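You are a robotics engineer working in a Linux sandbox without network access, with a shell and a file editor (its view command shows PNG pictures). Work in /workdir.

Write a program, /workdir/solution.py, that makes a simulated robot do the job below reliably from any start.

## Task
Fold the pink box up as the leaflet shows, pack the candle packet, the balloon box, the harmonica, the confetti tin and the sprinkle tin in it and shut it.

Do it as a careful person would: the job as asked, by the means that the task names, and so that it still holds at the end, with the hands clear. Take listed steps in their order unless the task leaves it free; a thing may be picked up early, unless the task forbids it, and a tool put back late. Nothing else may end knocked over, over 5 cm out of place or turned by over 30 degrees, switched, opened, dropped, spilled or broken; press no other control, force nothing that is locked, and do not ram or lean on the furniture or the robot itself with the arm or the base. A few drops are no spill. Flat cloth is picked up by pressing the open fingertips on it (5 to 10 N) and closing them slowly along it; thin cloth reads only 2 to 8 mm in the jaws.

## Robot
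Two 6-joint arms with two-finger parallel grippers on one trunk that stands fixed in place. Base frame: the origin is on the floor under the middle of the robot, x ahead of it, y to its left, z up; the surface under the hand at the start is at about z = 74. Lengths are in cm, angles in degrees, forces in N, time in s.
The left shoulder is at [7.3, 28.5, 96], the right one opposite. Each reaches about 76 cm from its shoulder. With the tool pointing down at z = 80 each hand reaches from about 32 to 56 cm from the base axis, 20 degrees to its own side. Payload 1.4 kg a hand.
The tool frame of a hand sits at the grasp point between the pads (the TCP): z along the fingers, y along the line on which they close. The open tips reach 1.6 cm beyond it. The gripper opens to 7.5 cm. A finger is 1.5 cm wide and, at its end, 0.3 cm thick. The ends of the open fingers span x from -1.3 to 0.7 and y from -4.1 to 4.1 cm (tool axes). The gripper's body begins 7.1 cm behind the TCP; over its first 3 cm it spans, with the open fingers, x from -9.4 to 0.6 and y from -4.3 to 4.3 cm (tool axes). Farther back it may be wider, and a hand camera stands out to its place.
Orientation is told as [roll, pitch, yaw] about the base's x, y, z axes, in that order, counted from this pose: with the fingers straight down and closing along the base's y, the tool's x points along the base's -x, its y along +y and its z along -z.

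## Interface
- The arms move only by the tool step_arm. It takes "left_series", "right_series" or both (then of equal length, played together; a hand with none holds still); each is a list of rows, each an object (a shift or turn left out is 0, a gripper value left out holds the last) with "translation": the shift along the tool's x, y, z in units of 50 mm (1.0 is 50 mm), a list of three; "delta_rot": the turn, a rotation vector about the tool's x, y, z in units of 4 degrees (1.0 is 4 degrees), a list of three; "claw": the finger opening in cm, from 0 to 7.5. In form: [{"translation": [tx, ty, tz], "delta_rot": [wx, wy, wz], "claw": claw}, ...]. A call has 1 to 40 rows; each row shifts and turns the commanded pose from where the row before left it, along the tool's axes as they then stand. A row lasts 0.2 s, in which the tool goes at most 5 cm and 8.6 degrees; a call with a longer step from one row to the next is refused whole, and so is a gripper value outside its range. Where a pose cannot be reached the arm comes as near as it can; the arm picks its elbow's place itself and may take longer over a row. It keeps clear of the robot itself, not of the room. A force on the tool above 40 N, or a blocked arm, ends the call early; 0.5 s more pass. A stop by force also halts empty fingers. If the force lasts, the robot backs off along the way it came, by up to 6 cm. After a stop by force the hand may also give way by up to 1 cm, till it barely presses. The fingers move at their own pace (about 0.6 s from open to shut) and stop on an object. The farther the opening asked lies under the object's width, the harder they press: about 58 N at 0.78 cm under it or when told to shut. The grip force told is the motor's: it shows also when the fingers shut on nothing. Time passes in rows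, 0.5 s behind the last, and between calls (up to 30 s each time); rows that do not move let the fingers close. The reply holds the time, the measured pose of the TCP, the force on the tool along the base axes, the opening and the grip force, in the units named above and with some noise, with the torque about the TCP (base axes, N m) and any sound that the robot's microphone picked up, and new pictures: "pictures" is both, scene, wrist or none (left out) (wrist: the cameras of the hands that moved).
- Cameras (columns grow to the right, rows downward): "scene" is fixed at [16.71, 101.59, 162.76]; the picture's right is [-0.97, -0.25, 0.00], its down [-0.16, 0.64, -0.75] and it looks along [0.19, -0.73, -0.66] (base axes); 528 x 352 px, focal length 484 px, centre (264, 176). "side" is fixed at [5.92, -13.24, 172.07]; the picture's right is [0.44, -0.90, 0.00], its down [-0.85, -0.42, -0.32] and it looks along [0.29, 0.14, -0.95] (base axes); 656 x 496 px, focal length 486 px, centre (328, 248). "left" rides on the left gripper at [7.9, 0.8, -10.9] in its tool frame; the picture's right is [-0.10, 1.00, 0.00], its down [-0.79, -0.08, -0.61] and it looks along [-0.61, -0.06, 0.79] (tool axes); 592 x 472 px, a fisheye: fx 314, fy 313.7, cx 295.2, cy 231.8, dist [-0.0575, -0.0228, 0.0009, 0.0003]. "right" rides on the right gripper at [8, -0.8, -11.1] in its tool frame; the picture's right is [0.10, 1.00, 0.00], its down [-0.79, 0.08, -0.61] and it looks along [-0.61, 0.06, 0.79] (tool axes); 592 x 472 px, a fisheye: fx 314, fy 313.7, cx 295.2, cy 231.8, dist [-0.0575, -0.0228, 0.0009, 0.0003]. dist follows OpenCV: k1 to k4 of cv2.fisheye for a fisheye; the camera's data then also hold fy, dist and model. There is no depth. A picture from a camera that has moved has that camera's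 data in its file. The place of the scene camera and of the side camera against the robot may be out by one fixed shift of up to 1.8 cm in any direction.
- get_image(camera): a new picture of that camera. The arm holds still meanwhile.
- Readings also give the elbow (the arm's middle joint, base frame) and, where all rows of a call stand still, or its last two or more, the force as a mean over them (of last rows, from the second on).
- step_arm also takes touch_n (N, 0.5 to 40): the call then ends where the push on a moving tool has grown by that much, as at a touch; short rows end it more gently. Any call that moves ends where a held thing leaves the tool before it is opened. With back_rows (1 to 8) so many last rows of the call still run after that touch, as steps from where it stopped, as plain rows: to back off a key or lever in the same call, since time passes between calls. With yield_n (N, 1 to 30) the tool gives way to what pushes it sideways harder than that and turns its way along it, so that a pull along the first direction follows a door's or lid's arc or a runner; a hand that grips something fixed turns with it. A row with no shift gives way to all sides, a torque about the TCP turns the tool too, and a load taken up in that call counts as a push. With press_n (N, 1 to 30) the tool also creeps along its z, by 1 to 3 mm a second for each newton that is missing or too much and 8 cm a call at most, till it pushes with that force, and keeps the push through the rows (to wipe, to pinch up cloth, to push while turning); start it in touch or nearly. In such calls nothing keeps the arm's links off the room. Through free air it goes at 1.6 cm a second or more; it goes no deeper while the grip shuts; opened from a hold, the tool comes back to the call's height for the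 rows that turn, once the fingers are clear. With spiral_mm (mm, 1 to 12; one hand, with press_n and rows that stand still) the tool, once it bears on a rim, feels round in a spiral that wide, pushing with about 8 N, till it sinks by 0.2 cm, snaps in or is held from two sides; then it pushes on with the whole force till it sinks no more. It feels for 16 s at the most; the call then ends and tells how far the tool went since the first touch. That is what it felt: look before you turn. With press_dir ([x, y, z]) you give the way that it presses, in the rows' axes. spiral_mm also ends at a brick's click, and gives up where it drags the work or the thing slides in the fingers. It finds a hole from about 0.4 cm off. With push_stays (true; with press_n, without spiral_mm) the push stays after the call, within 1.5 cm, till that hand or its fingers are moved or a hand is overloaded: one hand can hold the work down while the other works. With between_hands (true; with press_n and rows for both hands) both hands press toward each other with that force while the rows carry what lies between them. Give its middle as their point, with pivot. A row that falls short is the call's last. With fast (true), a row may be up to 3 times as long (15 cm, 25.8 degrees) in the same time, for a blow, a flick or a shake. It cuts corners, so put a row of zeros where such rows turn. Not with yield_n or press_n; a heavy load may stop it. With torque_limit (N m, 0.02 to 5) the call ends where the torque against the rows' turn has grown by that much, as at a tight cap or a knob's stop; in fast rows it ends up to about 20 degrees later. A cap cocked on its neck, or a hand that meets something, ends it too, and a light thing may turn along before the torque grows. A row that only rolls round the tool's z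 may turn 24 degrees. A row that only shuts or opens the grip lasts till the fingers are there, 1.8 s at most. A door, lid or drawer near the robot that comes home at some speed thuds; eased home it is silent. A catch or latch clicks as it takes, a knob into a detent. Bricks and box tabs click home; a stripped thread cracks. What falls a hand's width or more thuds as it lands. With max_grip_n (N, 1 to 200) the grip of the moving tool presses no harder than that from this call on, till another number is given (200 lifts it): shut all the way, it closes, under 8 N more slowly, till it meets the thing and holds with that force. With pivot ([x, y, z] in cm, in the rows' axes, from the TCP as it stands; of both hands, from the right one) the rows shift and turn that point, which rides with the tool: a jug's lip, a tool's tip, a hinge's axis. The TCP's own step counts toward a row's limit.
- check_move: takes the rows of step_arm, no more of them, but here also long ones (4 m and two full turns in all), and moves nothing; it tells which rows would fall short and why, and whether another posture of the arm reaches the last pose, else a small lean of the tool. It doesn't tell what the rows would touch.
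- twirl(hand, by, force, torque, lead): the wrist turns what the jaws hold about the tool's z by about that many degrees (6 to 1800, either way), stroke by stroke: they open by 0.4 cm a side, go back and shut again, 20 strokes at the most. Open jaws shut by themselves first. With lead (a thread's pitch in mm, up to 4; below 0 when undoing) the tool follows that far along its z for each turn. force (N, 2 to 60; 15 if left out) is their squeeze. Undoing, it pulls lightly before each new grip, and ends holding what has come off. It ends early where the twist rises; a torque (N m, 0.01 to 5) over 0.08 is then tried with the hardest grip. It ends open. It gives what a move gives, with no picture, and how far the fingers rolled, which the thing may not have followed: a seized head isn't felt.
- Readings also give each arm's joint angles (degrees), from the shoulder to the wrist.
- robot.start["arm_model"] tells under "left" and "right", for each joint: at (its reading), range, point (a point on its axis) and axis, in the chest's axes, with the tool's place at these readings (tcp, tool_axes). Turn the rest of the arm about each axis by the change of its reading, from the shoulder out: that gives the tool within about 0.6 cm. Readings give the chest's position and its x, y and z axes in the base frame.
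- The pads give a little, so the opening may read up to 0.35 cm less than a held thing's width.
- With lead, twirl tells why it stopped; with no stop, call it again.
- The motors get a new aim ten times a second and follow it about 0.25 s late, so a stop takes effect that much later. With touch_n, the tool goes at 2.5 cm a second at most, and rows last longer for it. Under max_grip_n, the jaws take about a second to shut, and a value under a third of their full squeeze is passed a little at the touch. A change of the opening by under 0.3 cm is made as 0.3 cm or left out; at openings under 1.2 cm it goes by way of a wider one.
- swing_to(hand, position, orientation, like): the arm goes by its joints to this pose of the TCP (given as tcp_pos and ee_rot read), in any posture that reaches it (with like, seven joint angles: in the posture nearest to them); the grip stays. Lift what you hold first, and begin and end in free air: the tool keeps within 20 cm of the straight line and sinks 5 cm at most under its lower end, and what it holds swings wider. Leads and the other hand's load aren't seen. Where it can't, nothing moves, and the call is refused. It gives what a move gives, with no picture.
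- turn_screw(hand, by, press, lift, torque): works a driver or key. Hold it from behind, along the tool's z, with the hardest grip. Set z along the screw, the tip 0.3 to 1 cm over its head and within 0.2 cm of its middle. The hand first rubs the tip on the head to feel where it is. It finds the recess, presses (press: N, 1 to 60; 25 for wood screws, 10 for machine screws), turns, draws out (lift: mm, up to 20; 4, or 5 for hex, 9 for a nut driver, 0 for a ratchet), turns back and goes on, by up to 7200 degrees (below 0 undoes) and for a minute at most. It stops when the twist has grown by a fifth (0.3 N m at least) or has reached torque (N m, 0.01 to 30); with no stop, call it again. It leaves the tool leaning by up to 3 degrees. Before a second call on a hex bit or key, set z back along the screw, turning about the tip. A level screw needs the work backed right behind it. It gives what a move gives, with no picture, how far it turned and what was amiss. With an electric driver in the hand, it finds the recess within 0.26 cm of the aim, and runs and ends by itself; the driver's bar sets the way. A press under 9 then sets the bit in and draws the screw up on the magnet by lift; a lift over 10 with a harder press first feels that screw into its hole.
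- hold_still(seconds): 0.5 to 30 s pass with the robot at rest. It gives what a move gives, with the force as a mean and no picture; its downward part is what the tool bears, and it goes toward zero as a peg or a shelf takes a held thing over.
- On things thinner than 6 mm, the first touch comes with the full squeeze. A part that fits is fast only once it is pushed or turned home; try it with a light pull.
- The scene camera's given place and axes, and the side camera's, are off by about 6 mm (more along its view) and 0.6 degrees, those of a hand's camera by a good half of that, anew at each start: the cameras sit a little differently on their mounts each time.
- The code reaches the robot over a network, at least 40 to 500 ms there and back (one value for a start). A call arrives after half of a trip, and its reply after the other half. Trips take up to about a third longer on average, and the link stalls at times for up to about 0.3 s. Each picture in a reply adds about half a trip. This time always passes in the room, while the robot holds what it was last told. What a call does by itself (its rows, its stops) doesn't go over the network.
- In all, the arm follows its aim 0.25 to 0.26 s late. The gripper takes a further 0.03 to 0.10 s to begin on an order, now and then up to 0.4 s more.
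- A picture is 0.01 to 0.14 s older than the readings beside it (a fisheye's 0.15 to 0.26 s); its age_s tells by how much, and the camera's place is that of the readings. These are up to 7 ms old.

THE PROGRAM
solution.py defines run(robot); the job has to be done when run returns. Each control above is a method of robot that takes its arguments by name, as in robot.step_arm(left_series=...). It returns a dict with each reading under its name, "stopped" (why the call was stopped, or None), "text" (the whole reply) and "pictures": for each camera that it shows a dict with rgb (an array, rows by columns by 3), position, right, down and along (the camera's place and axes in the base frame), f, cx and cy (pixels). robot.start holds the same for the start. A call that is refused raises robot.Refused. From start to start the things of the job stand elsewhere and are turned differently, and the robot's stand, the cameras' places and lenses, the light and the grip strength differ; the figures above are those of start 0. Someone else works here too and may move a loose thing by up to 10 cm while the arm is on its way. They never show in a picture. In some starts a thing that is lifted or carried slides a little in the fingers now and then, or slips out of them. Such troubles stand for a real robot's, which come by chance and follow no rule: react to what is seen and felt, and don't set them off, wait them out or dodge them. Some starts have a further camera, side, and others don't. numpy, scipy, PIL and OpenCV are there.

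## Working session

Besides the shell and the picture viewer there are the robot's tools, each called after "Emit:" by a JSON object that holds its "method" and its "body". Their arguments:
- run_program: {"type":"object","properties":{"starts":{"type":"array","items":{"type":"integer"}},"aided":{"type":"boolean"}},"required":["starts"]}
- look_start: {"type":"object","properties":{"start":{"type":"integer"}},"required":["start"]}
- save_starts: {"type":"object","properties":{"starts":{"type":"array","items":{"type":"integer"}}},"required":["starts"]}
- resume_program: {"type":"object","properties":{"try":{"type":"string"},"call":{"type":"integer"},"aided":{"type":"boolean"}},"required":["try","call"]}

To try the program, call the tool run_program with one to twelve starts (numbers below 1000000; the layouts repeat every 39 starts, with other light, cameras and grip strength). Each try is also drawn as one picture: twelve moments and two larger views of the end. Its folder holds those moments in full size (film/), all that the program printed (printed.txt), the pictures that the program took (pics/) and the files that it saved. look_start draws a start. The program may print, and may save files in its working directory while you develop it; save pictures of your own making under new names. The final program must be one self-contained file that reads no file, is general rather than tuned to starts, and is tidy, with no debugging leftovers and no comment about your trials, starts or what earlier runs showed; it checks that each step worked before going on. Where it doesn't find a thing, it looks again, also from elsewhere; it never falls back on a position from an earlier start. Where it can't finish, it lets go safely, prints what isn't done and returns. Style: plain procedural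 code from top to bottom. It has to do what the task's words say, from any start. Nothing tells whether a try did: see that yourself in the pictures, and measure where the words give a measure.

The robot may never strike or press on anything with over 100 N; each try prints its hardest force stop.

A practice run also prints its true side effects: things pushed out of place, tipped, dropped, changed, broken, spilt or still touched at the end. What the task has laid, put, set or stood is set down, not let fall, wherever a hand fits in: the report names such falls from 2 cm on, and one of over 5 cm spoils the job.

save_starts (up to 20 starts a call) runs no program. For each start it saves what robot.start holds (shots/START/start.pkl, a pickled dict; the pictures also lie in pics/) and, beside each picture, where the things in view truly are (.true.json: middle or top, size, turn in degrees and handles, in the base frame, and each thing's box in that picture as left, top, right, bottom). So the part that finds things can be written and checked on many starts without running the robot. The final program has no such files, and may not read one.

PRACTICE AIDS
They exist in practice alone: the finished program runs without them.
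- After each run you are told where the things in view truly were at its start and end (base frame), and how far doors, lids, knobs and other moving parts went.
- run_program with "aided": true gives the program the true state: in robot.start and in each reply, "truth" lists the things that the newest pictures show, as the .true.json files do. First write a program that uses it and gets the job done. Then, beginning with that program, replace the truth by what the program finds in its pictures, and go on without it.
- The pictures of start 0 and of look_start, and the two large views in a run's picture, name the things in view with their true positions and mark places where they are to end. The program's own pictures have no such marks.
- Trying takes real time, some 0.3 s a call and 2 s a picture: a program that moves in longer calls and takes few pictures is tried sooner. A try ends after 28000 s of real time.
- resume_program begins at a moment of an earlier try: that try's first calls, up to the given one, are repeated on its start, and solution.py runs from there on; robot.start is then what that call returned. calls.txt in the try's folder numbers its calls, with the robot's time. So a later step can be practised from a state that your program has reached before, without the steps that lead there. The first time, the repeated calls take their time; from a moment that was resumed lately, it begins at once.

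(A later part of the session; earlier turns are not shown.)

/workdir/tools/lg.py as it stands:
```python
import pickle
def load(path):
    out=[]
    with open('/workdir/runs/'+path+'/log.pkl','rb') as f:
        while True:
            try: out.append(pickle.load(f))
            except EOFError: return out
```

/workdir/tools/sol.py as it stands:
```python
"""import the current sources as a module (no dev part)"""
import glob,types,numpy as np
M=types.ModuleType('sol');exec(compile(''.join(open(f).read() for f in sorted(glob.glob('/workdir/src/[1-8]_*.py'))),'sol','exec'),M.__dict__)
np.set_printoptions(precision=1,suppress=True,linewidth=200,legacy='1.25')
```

```bash
cd /workdir; cat runs/128_start49/trace.txt | cut -c1-1500; echo; python tools/w.py 128_start49 322 380 fr,top,in,sL,sR right,left | cut -c1-130
```

```text
FIRST 256: anchor [258 @41,14/2] crease_front [261 e0.7] swing(right) >76 hold_front [272 @41,14/1] stand_near_side stand_far_side [288 sL=81] [295 sR=77] roll_hood swing(left) >224 >224 squeeze_front <STOP 313 stopped in row 5 (right hand): the held thing left the tool; the comma> recover 
RETRY [327 @41,14/2] anchor [331 @41,15/2 again] hold_front stand_near_side [343 top=48(31) sL=53(63) @40,15/1 q127/64] stand_far_side [350 top=48(31) sL=75 @41,15/2] [357 top=48(31) sR=74] roll_hood swing(left) >221 >221 squeeze_front <STOP 375 stopped in row 9 (right hand): the held thing left the tool; the comma> catch_tabs <click, click> press_home 

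322 fr=51 top=46 in=51 sL=69 sR=68 @40.7,14.6/2  
323 fr=51 top=46 in=51 sL=69 sR=68 @40.7,14.6/2 l-7.9,23.7,16.2 F-1,0,0 w1.5  
324 sL=69 sR=68 @40.7,14.6/2 r-10.7,-52.3,16.4 F-1,0,0 w6.9  
325 fr=51 top=46 in=51 sL=69 sR=68 @40.7,14.6/2 l0.3,-2.1,17.0 F2,-1,0 w7.5  
326 fr=51 top=46 in=51 sL=69 sR=68 @40.7,14.6/2 l0.3,-2.1,17.0 F2,-2,0 w7.5  
328 fr=51 top=46 in=51 sL=69 sR=68 @40.7,14.6/2 l0.7,3.4,7.6 F-1,0,-1 w0.0  
330 fr=51 top=46 in=51 sL=69 sR=68 @40.7,14.6/2 l0.7,3.3,12.7 F0,0,1 w7.5  
332 fr=50 top=46 in=51 sL=69 sR=68 @40.7,14.6/2 l0.5,3.8,-0.2 F0,1,-18 w0.0  
333 fr=50 top=46 in=51 sL=69 sR=68 @40.7,14.6/2 r-0.0,-8.2,8.8 F0,0,-1 w7.5  
335 fr=50 top=46 in=51 sR=68 @40.7,14.6/2 r-0.2,-7.6,2.5 F2,1,0 w7.5  
336 fr=50 top=46 in=51 sL=69 sR=68 @40.7,14.6/2 r-0.2,-5.4,2.6 F0,1,0 w7.5  
337 fr=67 top=42 in=49 sL=65 sR=64 @40.7,14.6/2 r-0.0,-4.2,2.6 F2,5,-1 w7.5  
338 fr=82 top=36 in=46 sL=64 sR=63 @40.7,14.6/2 r0.1,-3.8,2.4 F0,6,-1 w6.5  
339 fr=91 top=31 in=44 sL=64 sR=63 @40.7,14.6/2 r0.1,-3.7,2.1 F1,7,-3 w5.4  
340 fr=91 top=31 in=44 sL=64 sR=63 @40.7,14.6/2 r0.0,-3.8,1.2 F1,6,-3 w5.4  
341 fr=87 top=31 in=44 sL=63 sR=61 @40.7,14.6/2 r-0.4,-4.4,0.1 F-1,-1,-14 w5.5  
342 fr=87 top=31 in=44 sL=63 sR=61 @40.7,14.6/2 l-11.3,3.6,8.3 F-1,0,0 w4.6  
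344 fr=87 top=31 in=44 sL=63 sR=61 @40.7,14.6/2 l-11.9,3.6,2.2 F1,1,0 w4.6  
345 fr=87 top=31 in=44 sL=63 sR=61 @40.7,14.6/2 l-11.6,3.6,2.1 F0,0,0 w4.6  
346 fr=87 top=31 in=44 sL=63 sR=61 @40.7,14.6/2 l-11.5,3.5,2.2 F0,-1,1 w4.6  
347 fr=87 top=31 in=44 sL=63 sR=61 @40.7,14.6/2 l-12.0,3.4,2.3 F-1,-1,1 w4.6  
348 fr=87 top=31 in=44 sL=74 sR=61 @40.7,14.6/2 l-11.0,3.6,7.3 F0,1,1 w4.0  
349 fr=87 top=31 in=44 sL=74 sR=61 @40.7,14.6/2 l8.8,2.2,7.9 F1,0,1 w7.5  
351 fr=87 top=31 in=44 sL=74 sR=61 @40.7,14.6/2 l9.0,2.0,1.8 F0,0,-1 w7.5  
352 fr=87 top=31 in=44 sL=74 sR=61 @40.7,14.6/2 l8.9,2.1,1.5 F0,0,-1 w7.5  
353 fr=87 top=31 in=44 sL=74 sR=61 @40.7,14.6/2 l9.4,2.3,1.7 F1,0,1 w7.5  
354 fr=87 top=31 in=44 sL=74 sR=61 @40.7,14.6/2 l9.5,2.2,1.9 F0,0,1 w7.5  
355 fr=87 top=32 in=44 sL=74 sR=86 @40.7,14.6/2 l7.5,2.4,0.1 F-5,0,-13 w4.3  
356 fr=87 top=31 in=44 sL=74 sR=74 @40.7,14.6/2 l9.1,2.4,8.7 F0,0,1 w7.5  
358 fr=87 top=31 in=44 sL=74 sR=74 @40.7,14.6/2 l5.7,-5.1,8.4 F0,0,-1 w0.0  
359 fr=87 top=31 in=44 sL=74 sR=74 @40.7,14.6/2 l5.6,-4.5,6.9 F1,0,0 w0.0  
360 fr=87 top=28 in=52 sL=74 sR=74 @40.7,14.6/2 l5.3,-3.7,5.5 F2,1,-2 w0.0  
361 fr=87 top=24 in=69 sL=74 sR=74 @40.7,14.6/2 l5.4,-3.6,4.7 F2,1,-5 w0.0  
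362 fr=87 top=25 in=70 sL=75 sR=75 @40.7,14.6/2 l5.3,-3.8,4.5 F1,0,-5 w0.0  
363 fr=87 top=26 in=74 sL=76 sR=76 @40.7,14.6/2 l5.2,-3.8,4.3 F0,-1,-7 w0.0  
364 fr=87 top=26 in=78 sL=76 sR=76 @40.7,14.6/2 l5.2,-3.9,4.0 F1,-2,-8 w0.0  
365 fr=87 top=27 in=81 sL=77 sR=77 @40.7,14.6/2 l5.2,-3.9,3.8 F1,-2,-8 w0.0  
366 fr=87 top=28 in=85 sL=78 sR=78 @40.7,14.6/2 l5.2,-4.0,3.5 F0,-4,-8 w0.0  
367 fr=87 top=31 in=88 sL=79 sR=79 @40.7,14.6/2 l5.2,-4.1,3.3 F1,-5,-7 w0.0  
368 fr=88 top=33 in=92 sL=80 sR=80 @40.7,14.6/2 l5.2,-4.3,3.0 F1,-7,-9 w0.0  
369 fr=88 top=37 in=95 sL=82 sR=82 @40.7,14.6/2 l5.2,-4.5,2.7 F0,-6,-7 w0.0  
370 fr=88 top=42 in=96 sL=83 sR=83 @40.7,14.6/2 l5.2,-4.7,2.6 F2,-6,-6 w0.0  
371 fr=87 top=47 in=92 sL=83 sR=83 @40.7,14.6/2 l5.3,-4.5,2.5 F1,-3,-2 w0.0  
372 fr=87 top=52 in=87 sL=84 sR=84 @40.8,14.5/2 r0.0,-4.4,0.8 F-1,-1,1 w5.4  
373 fr=88 top=53 in=91 sL=84 sR=84 @41.2,14.6/-1 r-0.2,-5.5,0.8 F-2,-2,1 w3.1  
374 fr=87 top=54 in=90 sL=84 sR=84 @41.2,14.6/-1 l5.6,-4.1,6.8 F-1,0,0 w0.0  
375 fr=90 top=67 in=113 sL=88 sR=88 @40.8,14.6/2 r-0.2,-6.5,0.9 F-1,-3,0 w0.9 t hand): the held thing left the tool; 
376 fr=90 top=68 in=112 sL=88 sR=88 @40.8,14.5/2 r-0.3,-6.5,0.8 F0,-1,1 w0.9  
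377 fr=90 top=68 in=112 sL=88 sR=88 @40.8,14.5/2 r-0.3,-6.5,0.8 F0,-1,0 w0.8  
378 fr=90 top=68 in=112 sL=88 sR=88 @40.8,14.5/2 l5.8,-6.5,6.1 F1,0,-1 w0.0  
380 fr=90 top=68 in=112 sL=88 sR=88 @40.8,14.5/2 l5.9,-6.2,5.5 F0,0,0 w0.0  
```

```bash
cd /workdir; wc -l src/*; ls tools dev
```

```text
  530 src/1_arm.py
  119 src/2_model.py
  393 src/3_see.py
  675 src/4_fold.py
  260 src/5_items.py
  129 src/6_main.py
  169 src/9_dev.py
 2275 total
dev:
__pycache__
a1.py
b1.py
b2.py
box.py
c1.py
c2.py
c3.py
c3_worked.py
core.py
fine.py
fold.py
kin.py
lock.py
lock2.py
p1.py
p2.py
q1.py
rec.py
s1.py
vis0.py

tools:
avg.py
blocked.py
build.py
calls.py
clear.py
coll.py
coll2.py
coll3.py
common.py
crop.py
dry.py
dry2.py
ed.py
flake.py
forces.py
geo.py
kin_check.py
lag.py
lg.py
look_show.py
look_test.py
looks.py
lookset.py
maps.py
mont.py
reach_front.py
rp.py
slots.py
sol.py
stiff.py
summ.py
t1.py
t2.py
t3.py
t4.py
t5.py
t6.py
t7.py
th.py
things_test.py
thingset.py
tips.py
tr.sh
w.py
```

```bash
cd /workdir; cat src/1_arm.py; cat tools/build.py
```

```text
"""Folds the pink mailer box from its flat blank, packs five party things into it and shuts it.

Lengths are in cm, angles in degrees, forces in N; poses are 4 x 4 matrices.
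The box's frame lies under the middle of its floor, with x along the front wall and y toward the lid.
"""
from contextlib import suppress
from itertools import cycle, product

import cv2
import numpy as np
from scipy.ndimage import map_coordinates
from scipy.optimize import least_squares
from scipy.spatial.transform import Rotation

HANDS = ('left', 'right')
SIGN = {'left': -1, 'right': 1}
TABLE = 74.0

robot = None
arm = {hand: {'base': np.zeros(3)} for hand in HANDS}      # calibration, aim and queued rows of each arm
world = {'angles': {}, 'things': {}, 'shots': []}     # the latest reply and all that has been seen


class Trouble(Exception):
    """A move or a look went wrong; the step may be tried again."""


class Unfinished(Exception):
    """A step could not be done."""


# ---------------------------------------------------------------- geometry

def sin(a):
    return np.sin(np.radians(a))


def cos(a):
    return np.cos(np.radians(a))


def atan(y, x):
    return np.degrees(np.arctan2(y, x))


def rx(a):
    return np.array([[1, 0, 0], [0, cos(a), -sin(a)], [0, sin(a), cos(a)]])


def ry(a):
    return np.array([[cos(a), 0, sin(a)], [0, 1, 0], [-sin(a), 0, cos(a)]])


def rz(a):
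    return np.array([[cos(a), -sin(a), 0], [sin(a), cos(a), 0], [0, 0, 1]])


def turn(vector):
    return cv2.Rodrigues(np.radians(np.array(vector, float)))[0]


def rotvec(R):
    return np.degrees(Rotation.from_matrix(R).as_rotvec())


def frame(R=np.eye(3), p=(0, 0, 0)):
    T = np.eye(4)
    T[:3, :3], T[:3, 3] = R, p
    return T


def inv(T):
    return frame(T[:3, :3].T, -T[:3, :3].T @ T[:3, 3])


def put(T, points):
    return np.asarray(points, float) @ T[:3, :3].T + T[:3, 3]


def shift(T, by):
    return frame(T[:3, :3], T[:3, 3] + by)


def at(R, place, point=(0, 0, 1.6)):
    """The pose with axes R that has its own point (the fingertips) at a place."""
    return frame(R, np.asarray(place, float) - R @ np.asarray(point, float))


def gap(A, B):
    return np.linalg.norm(A[:3, 3] - B[:3, 3]), np.linalg.norm(rotvec(A[:3, :3].T @ B[:3, :3]))


def blend(A, B, s, about=(0, 0, 1.6)):
    R = A[:3, :3] @ turn(s * rotvec(A[:3, :3].T @ B[:3, :3]))
    return at(R, (1 - s) * put(A, about) + s * put(B, about), about)


def yaw_of(T):
    return atan(T[1, 0], T[0, 0])


# ---------------------------------------------------------------- the arms

DOWN = np.diag([-1., 1., -1.])
FLANGE = np.array([[0, 0, 1.], [0, 1, 0], [-1, 0, 0]])
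LIMITS = np.array([[-148, 173], [-88, 118], [2, 175], [-88, 88], [2, 178], [-118, 118.]])
STIFFNESS = np.radians([80, 80, 80, 10, 10, 10.])       # N m per degree
PLAY = np.array([.25, .75, .45, .38, .4, .4])           # how far friction lets a joint trail
BACKLASH = np.array([-.15, -.05, 0, 0, -.05, -.05])

# Forearm, wrist and hand as balls (x, y, z, radius); the last two are the fingers.
BALLS = [np.array([(x, 0, 5 + x / 24, 4.) for x in np.linspace(2, 24.5, 7)]),
         np.array([(7.4, 0, 5, 4.3), (3.5, 0, 3, 3.8), (7.4, 0, 0, 4.2)]),
         np.array([(-4.4, 0, -13, 3.5), (-4.4, 0, -10, 3.5),
                   *[(x, y, -8.5, 2.2) for x in (-7.5, -4.4, -1.3) for y in (-3, 3)],
                   (8, 0, -11.5, 2.5), (4, 0, -12, 1.5), (-2, 0, -4.5, 2.5), (-.7, 0, -1.5, 1.3)])]
RADII = np.concatenate([b[:, 3] for b in BALLS])


def other(hand):
    return HANDS[hand == 'left']


def shoulder(hand):
    return np.array([6., -30. * SIGN[hand], 96.]) + arm[hand]['base']


def bearing(hand, place):
    return atan(place[1] - shoulder(hand)[1], place[0] - shoulder(hand)[0])


def links(hand, q):
    """Frames of forearm, wrist and tool, and a point on and the axis of each joint."""
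    g = SIGN[hand]
    A = rz(g * q[0])
    B = A @ ry(q[1])
    C = B @ ry(q[2] - 90)
    D = C @ ry(q[3])
    E = D @ rz(-g * (q[4] - 90))
    F = E @ rx(g * q[5])
    p2 = shoulder(hand) + A @ [2, 0, 0]
    p3 = p2 + B @ [0, 0, 26.4]
    p4 = p3 + C @ [24.5, 0, 6.]
    p5 = p4 + D @ [7.4, 0, 0]
    frames = [frame(C, p3), frame(D, p4), frame(F @ FLANGE, p5 + F @ [16.63, 0, -4.4])]
    axes = np.array([[0, 0, g], A[:, 1], A[:, 1], A[:, 1], -g * D[:, 2], g * E[:, 0]])
    return frames, np.array([shoulder(hand), p2, p3, p4, p5, p5]), axes


def pose_of(hand, q):
    return links(hand, q)[0][2]


def pose_told(hand, q):
    """The pose that the robot tells, and is to be told, for joint readings."""
    return shift(pose_of(hand, q), -arm[hand]['base'])


def joints_told(hand, T):
    return joints_of(hand, shift(T, arm[hand]['base']))


def joints_of(hand, T):
    """Joint angles for a tool pose, or None where it is too far."""
    g = SIGN[hand]
    F = T[:3, :3] @ FLANGE.T
    wrist = T[:3, 3] - F @ [16.63, 0, -4.4] - shoulder(hand)
    swing = atan(wrist[1], wrist[0])
    G = rz(-swing) @ F
    side = np.degrees(np.arcsin(np.clip(G[1, 0], -1, 1)))
    pitch = (atan(-G[2, 0], G[0, 0]) + 100) % 360 - 100
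    X = (ry(pitch) @ rz(side)).T @ G
    u = np.hypot(wrist[0], wrist[1]) - 2 - 7.4 * cos(pitch)
    v = wrist[2] + 7.4 * sin(pitch)
    upper, fore = 26.4, np.hypot(24.5, 6)
    c = (u * u + v * v - upper ** 2 - fore ** 2) / (2 * upper * fore)
    if abs(c) > 1:
        return None
    elbow = np.degrees(np.arccos(c))
    q2 = atan(u, v) - atan(fore * sin(elbow), upper + fore * c)
    q3 = elbow + atan(6, 24.5)
    return np.array([g * swing, q2, q3, pitch - q2 - q3 + 90, 90 - g * side, g * atan(X[2, 1], X[1, 1])])


def margin(q):
    return -99 if q is None else float(np.min(np.minimum(q - LIMITS[:, 0], LIMITS[:, 1] - q)))


def balls(hand, q):
    return np.concatenate([put(T, b[:, :3]) for T, b in zip(links(hand, q)[0], BALLS)])


def clearance(hand, q):
    """Room between an arm and the other one."""
    A, B = balls(hand, q), balls(other(hand), joints_of(other(hand), arm[other(hand)]['aim']))
    return float((np.linalg.norm(A[:, None] - B[None], axis=2) - RADII[:, None] - RADII).min())


def trunk_room(hand, q):
    """Room between a hand and the plate that the arms stand on; the camera may pass over its edge."""
    x, _, z = (balls(hand, q - arm[hand]['offset']) - arm[hand]['base']).T
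    x[-4:-2] += np.clip(2 * (z[-4:-2] - 86), 0, 6)
    return (x - RADII)[7:].min() - 17


def ease(hand, T):
    """How comfortably a hand takes a pose: below 0 it cannot, from 15 on it is at ease."""
    q = joints_of(hand, T)
    if q is None:
        return -99
    table_room = (balls(hand, q)[:-2, 2] - RADII[:-2]).min() - TABLE - .3
    return min(15, margin(q), q[2] - 25, 3 * clearance(hand, q), 6 * trunk_room(hand, q), 10 * table_room)


def choose(hand, poses, leans=(0, 15, 30, 38, -15, -30)):
    """The flip and lean of the hand at which all of poses(flip, lean) are easiest."""
    ways = [(flip, lean) for flip in (1, -1) for lean in leans]
    return max(ways, key=lambda way: min(ease(hand, T) for T in poses(*way)) - abs(way[1]) / 10)


def tool(heading, lean=0, tilt=0, spin=0):
    return rz(heading) @ ry(-lean) @ rx(tilt) @ rz(spin) @ DOWN


def read_joints(hand):
    now = world['now']
    roll, pitch, yaw = now[hand + '_ee_rot']
    q = joints_told(hand, frame(rz(yaw) @ ry(pitch) @ rx(roll) @ DOWN, now[hand + '_tcp_pos']))
    coarse = np.delete(np.array(now[hand + '_joint angles'], float), 2)
    return q if q is not None and np.abs(q - coarse).max() < .5 else coarse


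def true_joints(hand):
    return read_joints(hand) + arm[hand]['offset'] + BACKLASH * arm[hand]['way']


def where(hand):
    return pose_of(hand, true_joints(hand))


def opening(hand):
    return world['now'][hand + '_grip_width']


def friction(q):
    return np.array([.25, .42 + .45 * max(0, sin(q[1])), .45, .38, .4, .4])


def sag(hand, q, force, point):
    """The joints' deflection while a point of the tool exerts a force."""
    frames, points, axes = links(hand, q)
    return (axes * np.cross(put(frames[2], point) - points, force)).sum(1) / 100 / STIFFNESS


# ---------------------------------------------------------------- moving

def row_between(A, B):
    D = inv(A) @ B
    return {'translation': (D[:3, 3] / 5).tolist(), 'delta_rot': (rotvec(D[:3, :3]) / 4).tolist()}


def rows_between(A, B, least=1):
    distance, angle = gap(A, B)
    count = max(least, int(max(distance / 4.9, angle / 8.4)) + 1)
    way = [blend(A, B, s, (0, 0, 0)) for s in np.linspace(0, 1, count + 1)]
    return [row_between(a, b) for a, b in zip(way, way[1:])]


def row_pose(row):
    return frame(turn(4 * np.array(row['delta_rot'])), 5 * np.array(row['translation']))


def still():
    return {'translation': [0., 0., 0.], 'delta_rot': [0., 0., 0.]}


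def rest_here(hand):
    """Takes the place where the arm stands as its command."""
    arm[hand].update(command=pose_told(hand, read_joints(hand)), aim=where(hand), sag=np.zeros(6), lead=np.zeros(6), rows=[])


def sync(hand):
    """Gives the arm a command that is known exactly."""
    q = read_joints(hand)
    T = pose_told(hand, q)
    rest_here(hand)
    try:
        world['now'] = robot.swing_to(hand=hand, position=T[:3, 3].tolist(), like=np.insert(q, 2, 0).tolist(),
                                      orientation=Rotation.from_matrix(T[:3, :3] @ DOWN).as_euler('xyz', degrees=True).tolist())
    except robot.Refused:
        pass


def go(hand, T=None, push=(0, 0, 0), point=(0, 0, 1.6), claw=None, step=3., rows=1, joint=False, more=0, most_sag=12.5):
    """Queues rows that take a hand to T, where a point of it exerts the force push (None: the same as before).

    The joints are soft, so the command leads each one by its friction and by its sag under that force.
    In steps under 2 cm the fingers move along with the rows, else they start at once.
    """
    a = arm[hand]
    A = a['aim']
    T = A if T is None else T
    qa, qb = joints_of(hand, A), joints_of(hand, T)
    if margin(qb) < 0 or qa is None:
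        raise Trouble(f'the {hand} hand cannot reach its aim')
    sag0, claw0, last = a['sag'], a['claw'], qa + a['sag']
    sag1 = more + (sag0 if push is None else sag(hand, qb, np.asarray(push, float), point))
    sag1 = sag1 / max(1, np.abs(sag1).max() / most_sag)
    while trunk_room(hand, qb + sag1) < min(1.5, trunk_room(hand, qb) - .1):
        sag1 = .93 * sag1

    def between(s):
        return pose_of(hand, qa + (qb - qa) * s) if joint else blend(A, T, s)

    fine = [between(s) for s in np.linspace(0, 1, 9)]
    longest = max(max(d / step, t / 5.5) for d, t in map(gap, fine, fine[1:]))
    count = max(rows, int(np.ceil(8 * longest)), int(np.ceil(np.abs(sag1 - sag0).max() / 2.5)))
    shares = [i / count for i in range(1, count + 1)]
    if step >= 2 and count >= 3:
        shares[-1:] = [1 - .4 / count, 1 - .1 / count, 1]
    for s in shares:
        q = joints_of(hand, between(s))
        if margin(q) < 0:
            raise Trouble(f'the {hand} hand cannot pass on its way')
        q = q + sag0 + (sag1 - sag0) * s
        a['lead'] = np.clip(a['lead'] + 6 * (q - last), -PLAY, PLAY)
        command = pose_told(hand, q - a['offset'] + a['lead'] / PLAY * (friction(q) - BACKLASH))
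        a['rows'] += rows_between(a['command'], command)
        a['command'], last = command, q
        if claw is not None:
            a['rows'][-1]['claw'] = a['claw'] = float(np.clip(claw if step >= 2 else claw0 + (claw - claw0) * s, 0, 7.5))
    a.update(aim=T, sag=sag1, way=a['lead'] / PLAY)


def wait(hand, rows=1):
    arm[hand]['rows'] += [still() for _ in range(rows)]


def command_before(hand, rows):
    """The command as it stands while the last rows are not yet played."""
    command = arm[hand]['command']
    for row in rows[::-1]:
        command = command @ inv(row_pose(row))
    return command


def rejoin(hand, done, left):
    """Rows that lead back into a series which ended early."""
    rows = rows_between(pose_told(hand, read_joints(hand)), command_before(hand, left), 4)
    claws = [row['claw'] for row in done if 'claw' in row]
    if claws:
        rows[-1]['claw'] = claws[-1]
    return rows + left


def send(rest=1, may_stall=False, **options):
    """Plays the queued rows of both hands. After a stall that is allowed for, the way back to the command is queued."""
    queue = {hand: arm[hand]['rows'] for hand in HANDS if arm[hand]['rows']}
    for hand in queue:
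        arm[hand]['rows'] = []
    for _ in range(12):
        if not queue:
            return
        count = max(map(len, queue.values())) + rest
        queue = {hand: rows + [still()] * (count - len(rows)) for hand, rows in queue.items()}
        try:
            world['now'] = robot.step_arm(**{hand + '_series': rows[:40] for hand, rows in queue.items()}, **options)
        except robot.Refused as why:
            for hand in queue:
                arm[hand]['rows'] = queue[hand]
            raise Trouble(f'a move was refused: {why}')
        world['heard'] += str(world['now'].get('heard') or '')
        why = world['now']['stopped'] or next((str(v) for k, v in world['now'].items() if 'out of reach' in k), None)
        if not why:
            queue, rest = {hand: rows[40:] for hand, rows in queue.items() if count > 40}, 0
        elif 'left the tool' in why and not world.get('carrying'):
            done = int(why.split()[3])
            for hand in HANDS:
                if hand in queue or np.abs(arm[hand]['sag']).max() > .3:
                    queue[hand] = rejoin(hand, queue.get(hand, [])[:done], queue.get(hand, [])[done:])
                else:
                    rest_here(hand)
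        elif 'blocked' in why and may_stall:
            for hand in sorted(HANDS, key=lambda hand: hand in queue):
                send()
                arm[hand]['rows'] = rejoin(hand, [], [])
            return
        else:
            break
    for hand in HANDS:
        if world['now']['stopped']:
            rest_here(hand)
        elif hand in queue:
            sync(hand)
    raise Trouble(why)


def settle(hand):
    """Corrects each joint by its reading till the free fingertips are where they were sent."""
    send()
    a = arm[hand]
    for _ in range(3):
        if np.linalg.norm(put(where(hand), [0, 0, 1.6]) - put(a['aim'], [0, 0, 1.6])) < .15:
            return
        q, error, command = read_joints(hand), lack(hand), joints_told(hand, a['command'])
        if command is None:
            return
        large = np.abs(error) > [.08, .12, .12, .25, .25, .3]
        way = np.where(large, np.sign(error), a['way'])
        better = np.where((command - q) * error > 0, command + error, q + error + way * friction(q))
        T = pose_told(hand, np.where(large, better, command))
        a.update(rows=rows_between(a['command'], T), command=T, way=way, lead=way * PLAY)
        send()


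def lack(hand):
    return joints_of(hand, arm[hand]['aim']) - true_joints(hand)


def above(hand, T, rise):
    """T raised, leaning outward as far as the reach needs."""
    heading, place = bearing(hand, T[:3, 3]), put(T, [0, 0, 1.6]) + [0, 0, rise]
    for lean in range(0, 60, 3):
        U = at(rz(heading) @ ry(-lean) @ rz(-heading) @ T[:3, :3], place)
        q = joints_of(hand, U)
        if margin(q) > 3 and q[2] > 35:
            return U
    return shift(T, [0, 0, rise])


def lift_off(hand, rise=8):
    """Unloads a hand and raises it."""
    go(hand, step=1, rows=2)
    go(hand, above(hand, arm[hand]['aim'], rise))


def route(hand, T, claw=None):
    """Goes to T by the joints, bending the way round the other arm if need be."""
    qa, qb = joints_of(hand, arm[hand]['aim']), joints_of(hand, T)
    if qa is None or margin(qb) < 0:
        raise Trouble(f'the {hand} hand cannot reach its aim')
    ways = []
    for aside_by in (0, 5, 10, 15):
        for outward in (0, 7, 14):
            bulge = np.array([-aside_by, outward, -1.3 * outward, .3 * outward, 0, 0])
            way = [qa + (qb - qa) * s + bulge * min(1, 3 * s, 3 - 3 * s) for s in np.linspace(0, 1, 10)]
            room = min(min(2.5, clearance(hand, q), trunk_room(hand, q), margin(q), q[2] - 20) for q in way[1:-1])
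            ways.append((room - (aside_by + outward) / 100, way[3::3] if bulge.any() else way[-1:]))
    for q in max(ways, key=lambda way: way[0])[1]:
        go(hand, pose_of(hand, q), claw=claw, joint=True)


def hover(hand, T, claw=None, height=6.):
    """Brings a hand over the pose T, passing high enough over the box."""
    A = arm[hand]['aim']
    card = card_points()
    for level in np.arange(max(TABLE + 9, T[2, 3] + height), TABLE + 26, 3.):
        start, end = above(hand, A, level - A[2, 3]) if level > A[2, 3] + .5 else A, above(hand, T, level - T[2, 3])
        qa, qb = joints_of(hand, start), joints_of(hand, end)
        if qa is None or qb is None or min(room_over(card, hand, qa + (qb - qa) * s) for s in np.linspace(.1, .9, 9)) > .5:
            break
    if start is not A:
        go(hand, start)
    route(hand, end, claw)
    if level > T[2, 3] + height + 3:
        go(hand, above(hand, T, height))
    send()


def room_over(points, hand, q):
    """Room between a hand, its open fingers included, and some points."""
    tips = put(pose_of(hand, q), [(0, y, z) for y in (-4, 0, 4) for z in (.6, -2)])
    centres, radii = np.r_[balls(hand, q)[7:], tips], np.r_[RADII[7:], np.ones(6)]
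    return float((np.linalg.norm(centres[:, None] - points[None], axis=2) - radii[:, None]).min())


def aside(hand):
    """Takes a hand out of the other one's way."""
    place = np.array([32, -38 * SIGN[hand], TABLE + 18])
    hover(hand, frame(tool(bearing(hand, place)), place), height=0)


def recover():
    """After a move that went wrong: sets down what is carried, lets go and takes both hands away."""
    def drop_rows():
        for hand in HANDS:
            if arm[hand]['rows']:
                arm[hand].update(command=command_before(hand, arm[hand]['rows']), aim=where(hand), rows=[])

    def slacken(hand):
        command = arm[hand]['command']
        rest_here(hand)
        if gap(command, arm[hand]['command'])[0] > 1.5:
            arm[hand]['rows'] = rows_between(command, arm[hand]['command'], 4)
            send()
        else:
            arm[hand]['command'] = command

    def set_down(hand):
        if hand == carrying and opening(hand) > 1.5:
            go(hand, shift(where(hand), [0, 0, TABLE + .8 - put(where(hand), [0, 0, 1.6])[2]]), step=.8)
            send(touch_n=12)

    def let_go(hand):
        if arm[hand]['aim'][2, 3] < TABLE + 12:
            go(hand, claw=min(7.5, opening(hand) + 1.5))
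            wait(hand, 2)
            go(hand, above(hand, arm[hand]['aim'], 8), step=1.5)
            send(max_grip_n=200)

    carrying = world.pop('carrying', None)
    for move, hand in product((slacken, set_down, let_go, sync, aside), HANDS):
        drop_rows()
        with suppress(Trouble):
            move(hand)
    drop_rows()


def insist(what, done, action, tries=4):
    """Repeats an action till a look shows that it has worked."""
    for attempt in range(tries + 1):
        try:
            if done():
                return
            if attempt < tries:
                action()
        except Trouble as why:
            print(f'{what}: {why}')
            recover()
    raise Unfinished(what)
"""build.py [final] [resume=RUN/STEP] [until=STEP] [true=look,find_blank] [extra=file]"""
import sys,glob
o=dict(a.split('=') if '=' in a else (a,1) for a in sys.argv[1:])
s=''.join(open(f).read() for f in sorted(glob.glob('/workdir/src/[1-8]_*.py')))
if 'final' not in o:
    s+=open('/workdir/src/9_dev.py').read()+f"RESUME={o.get('resume')!r};UNTIL={o.get('until')!r};WATCH={o.get('watch','').split(',')!r};SPY={o.get('spy')!r};SHOW={o.get('show','front,top,inner,sideL,sideR').replace('_',' ').split(',')!r}\n"
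    for n in filter(None,o.get('true','').split(',')): s+=f'{n}=true_{n}\n'
    if 'extra' in o: s+=open(o['extra']).read()
open('/workdir/solution.py','w').write(s)
```

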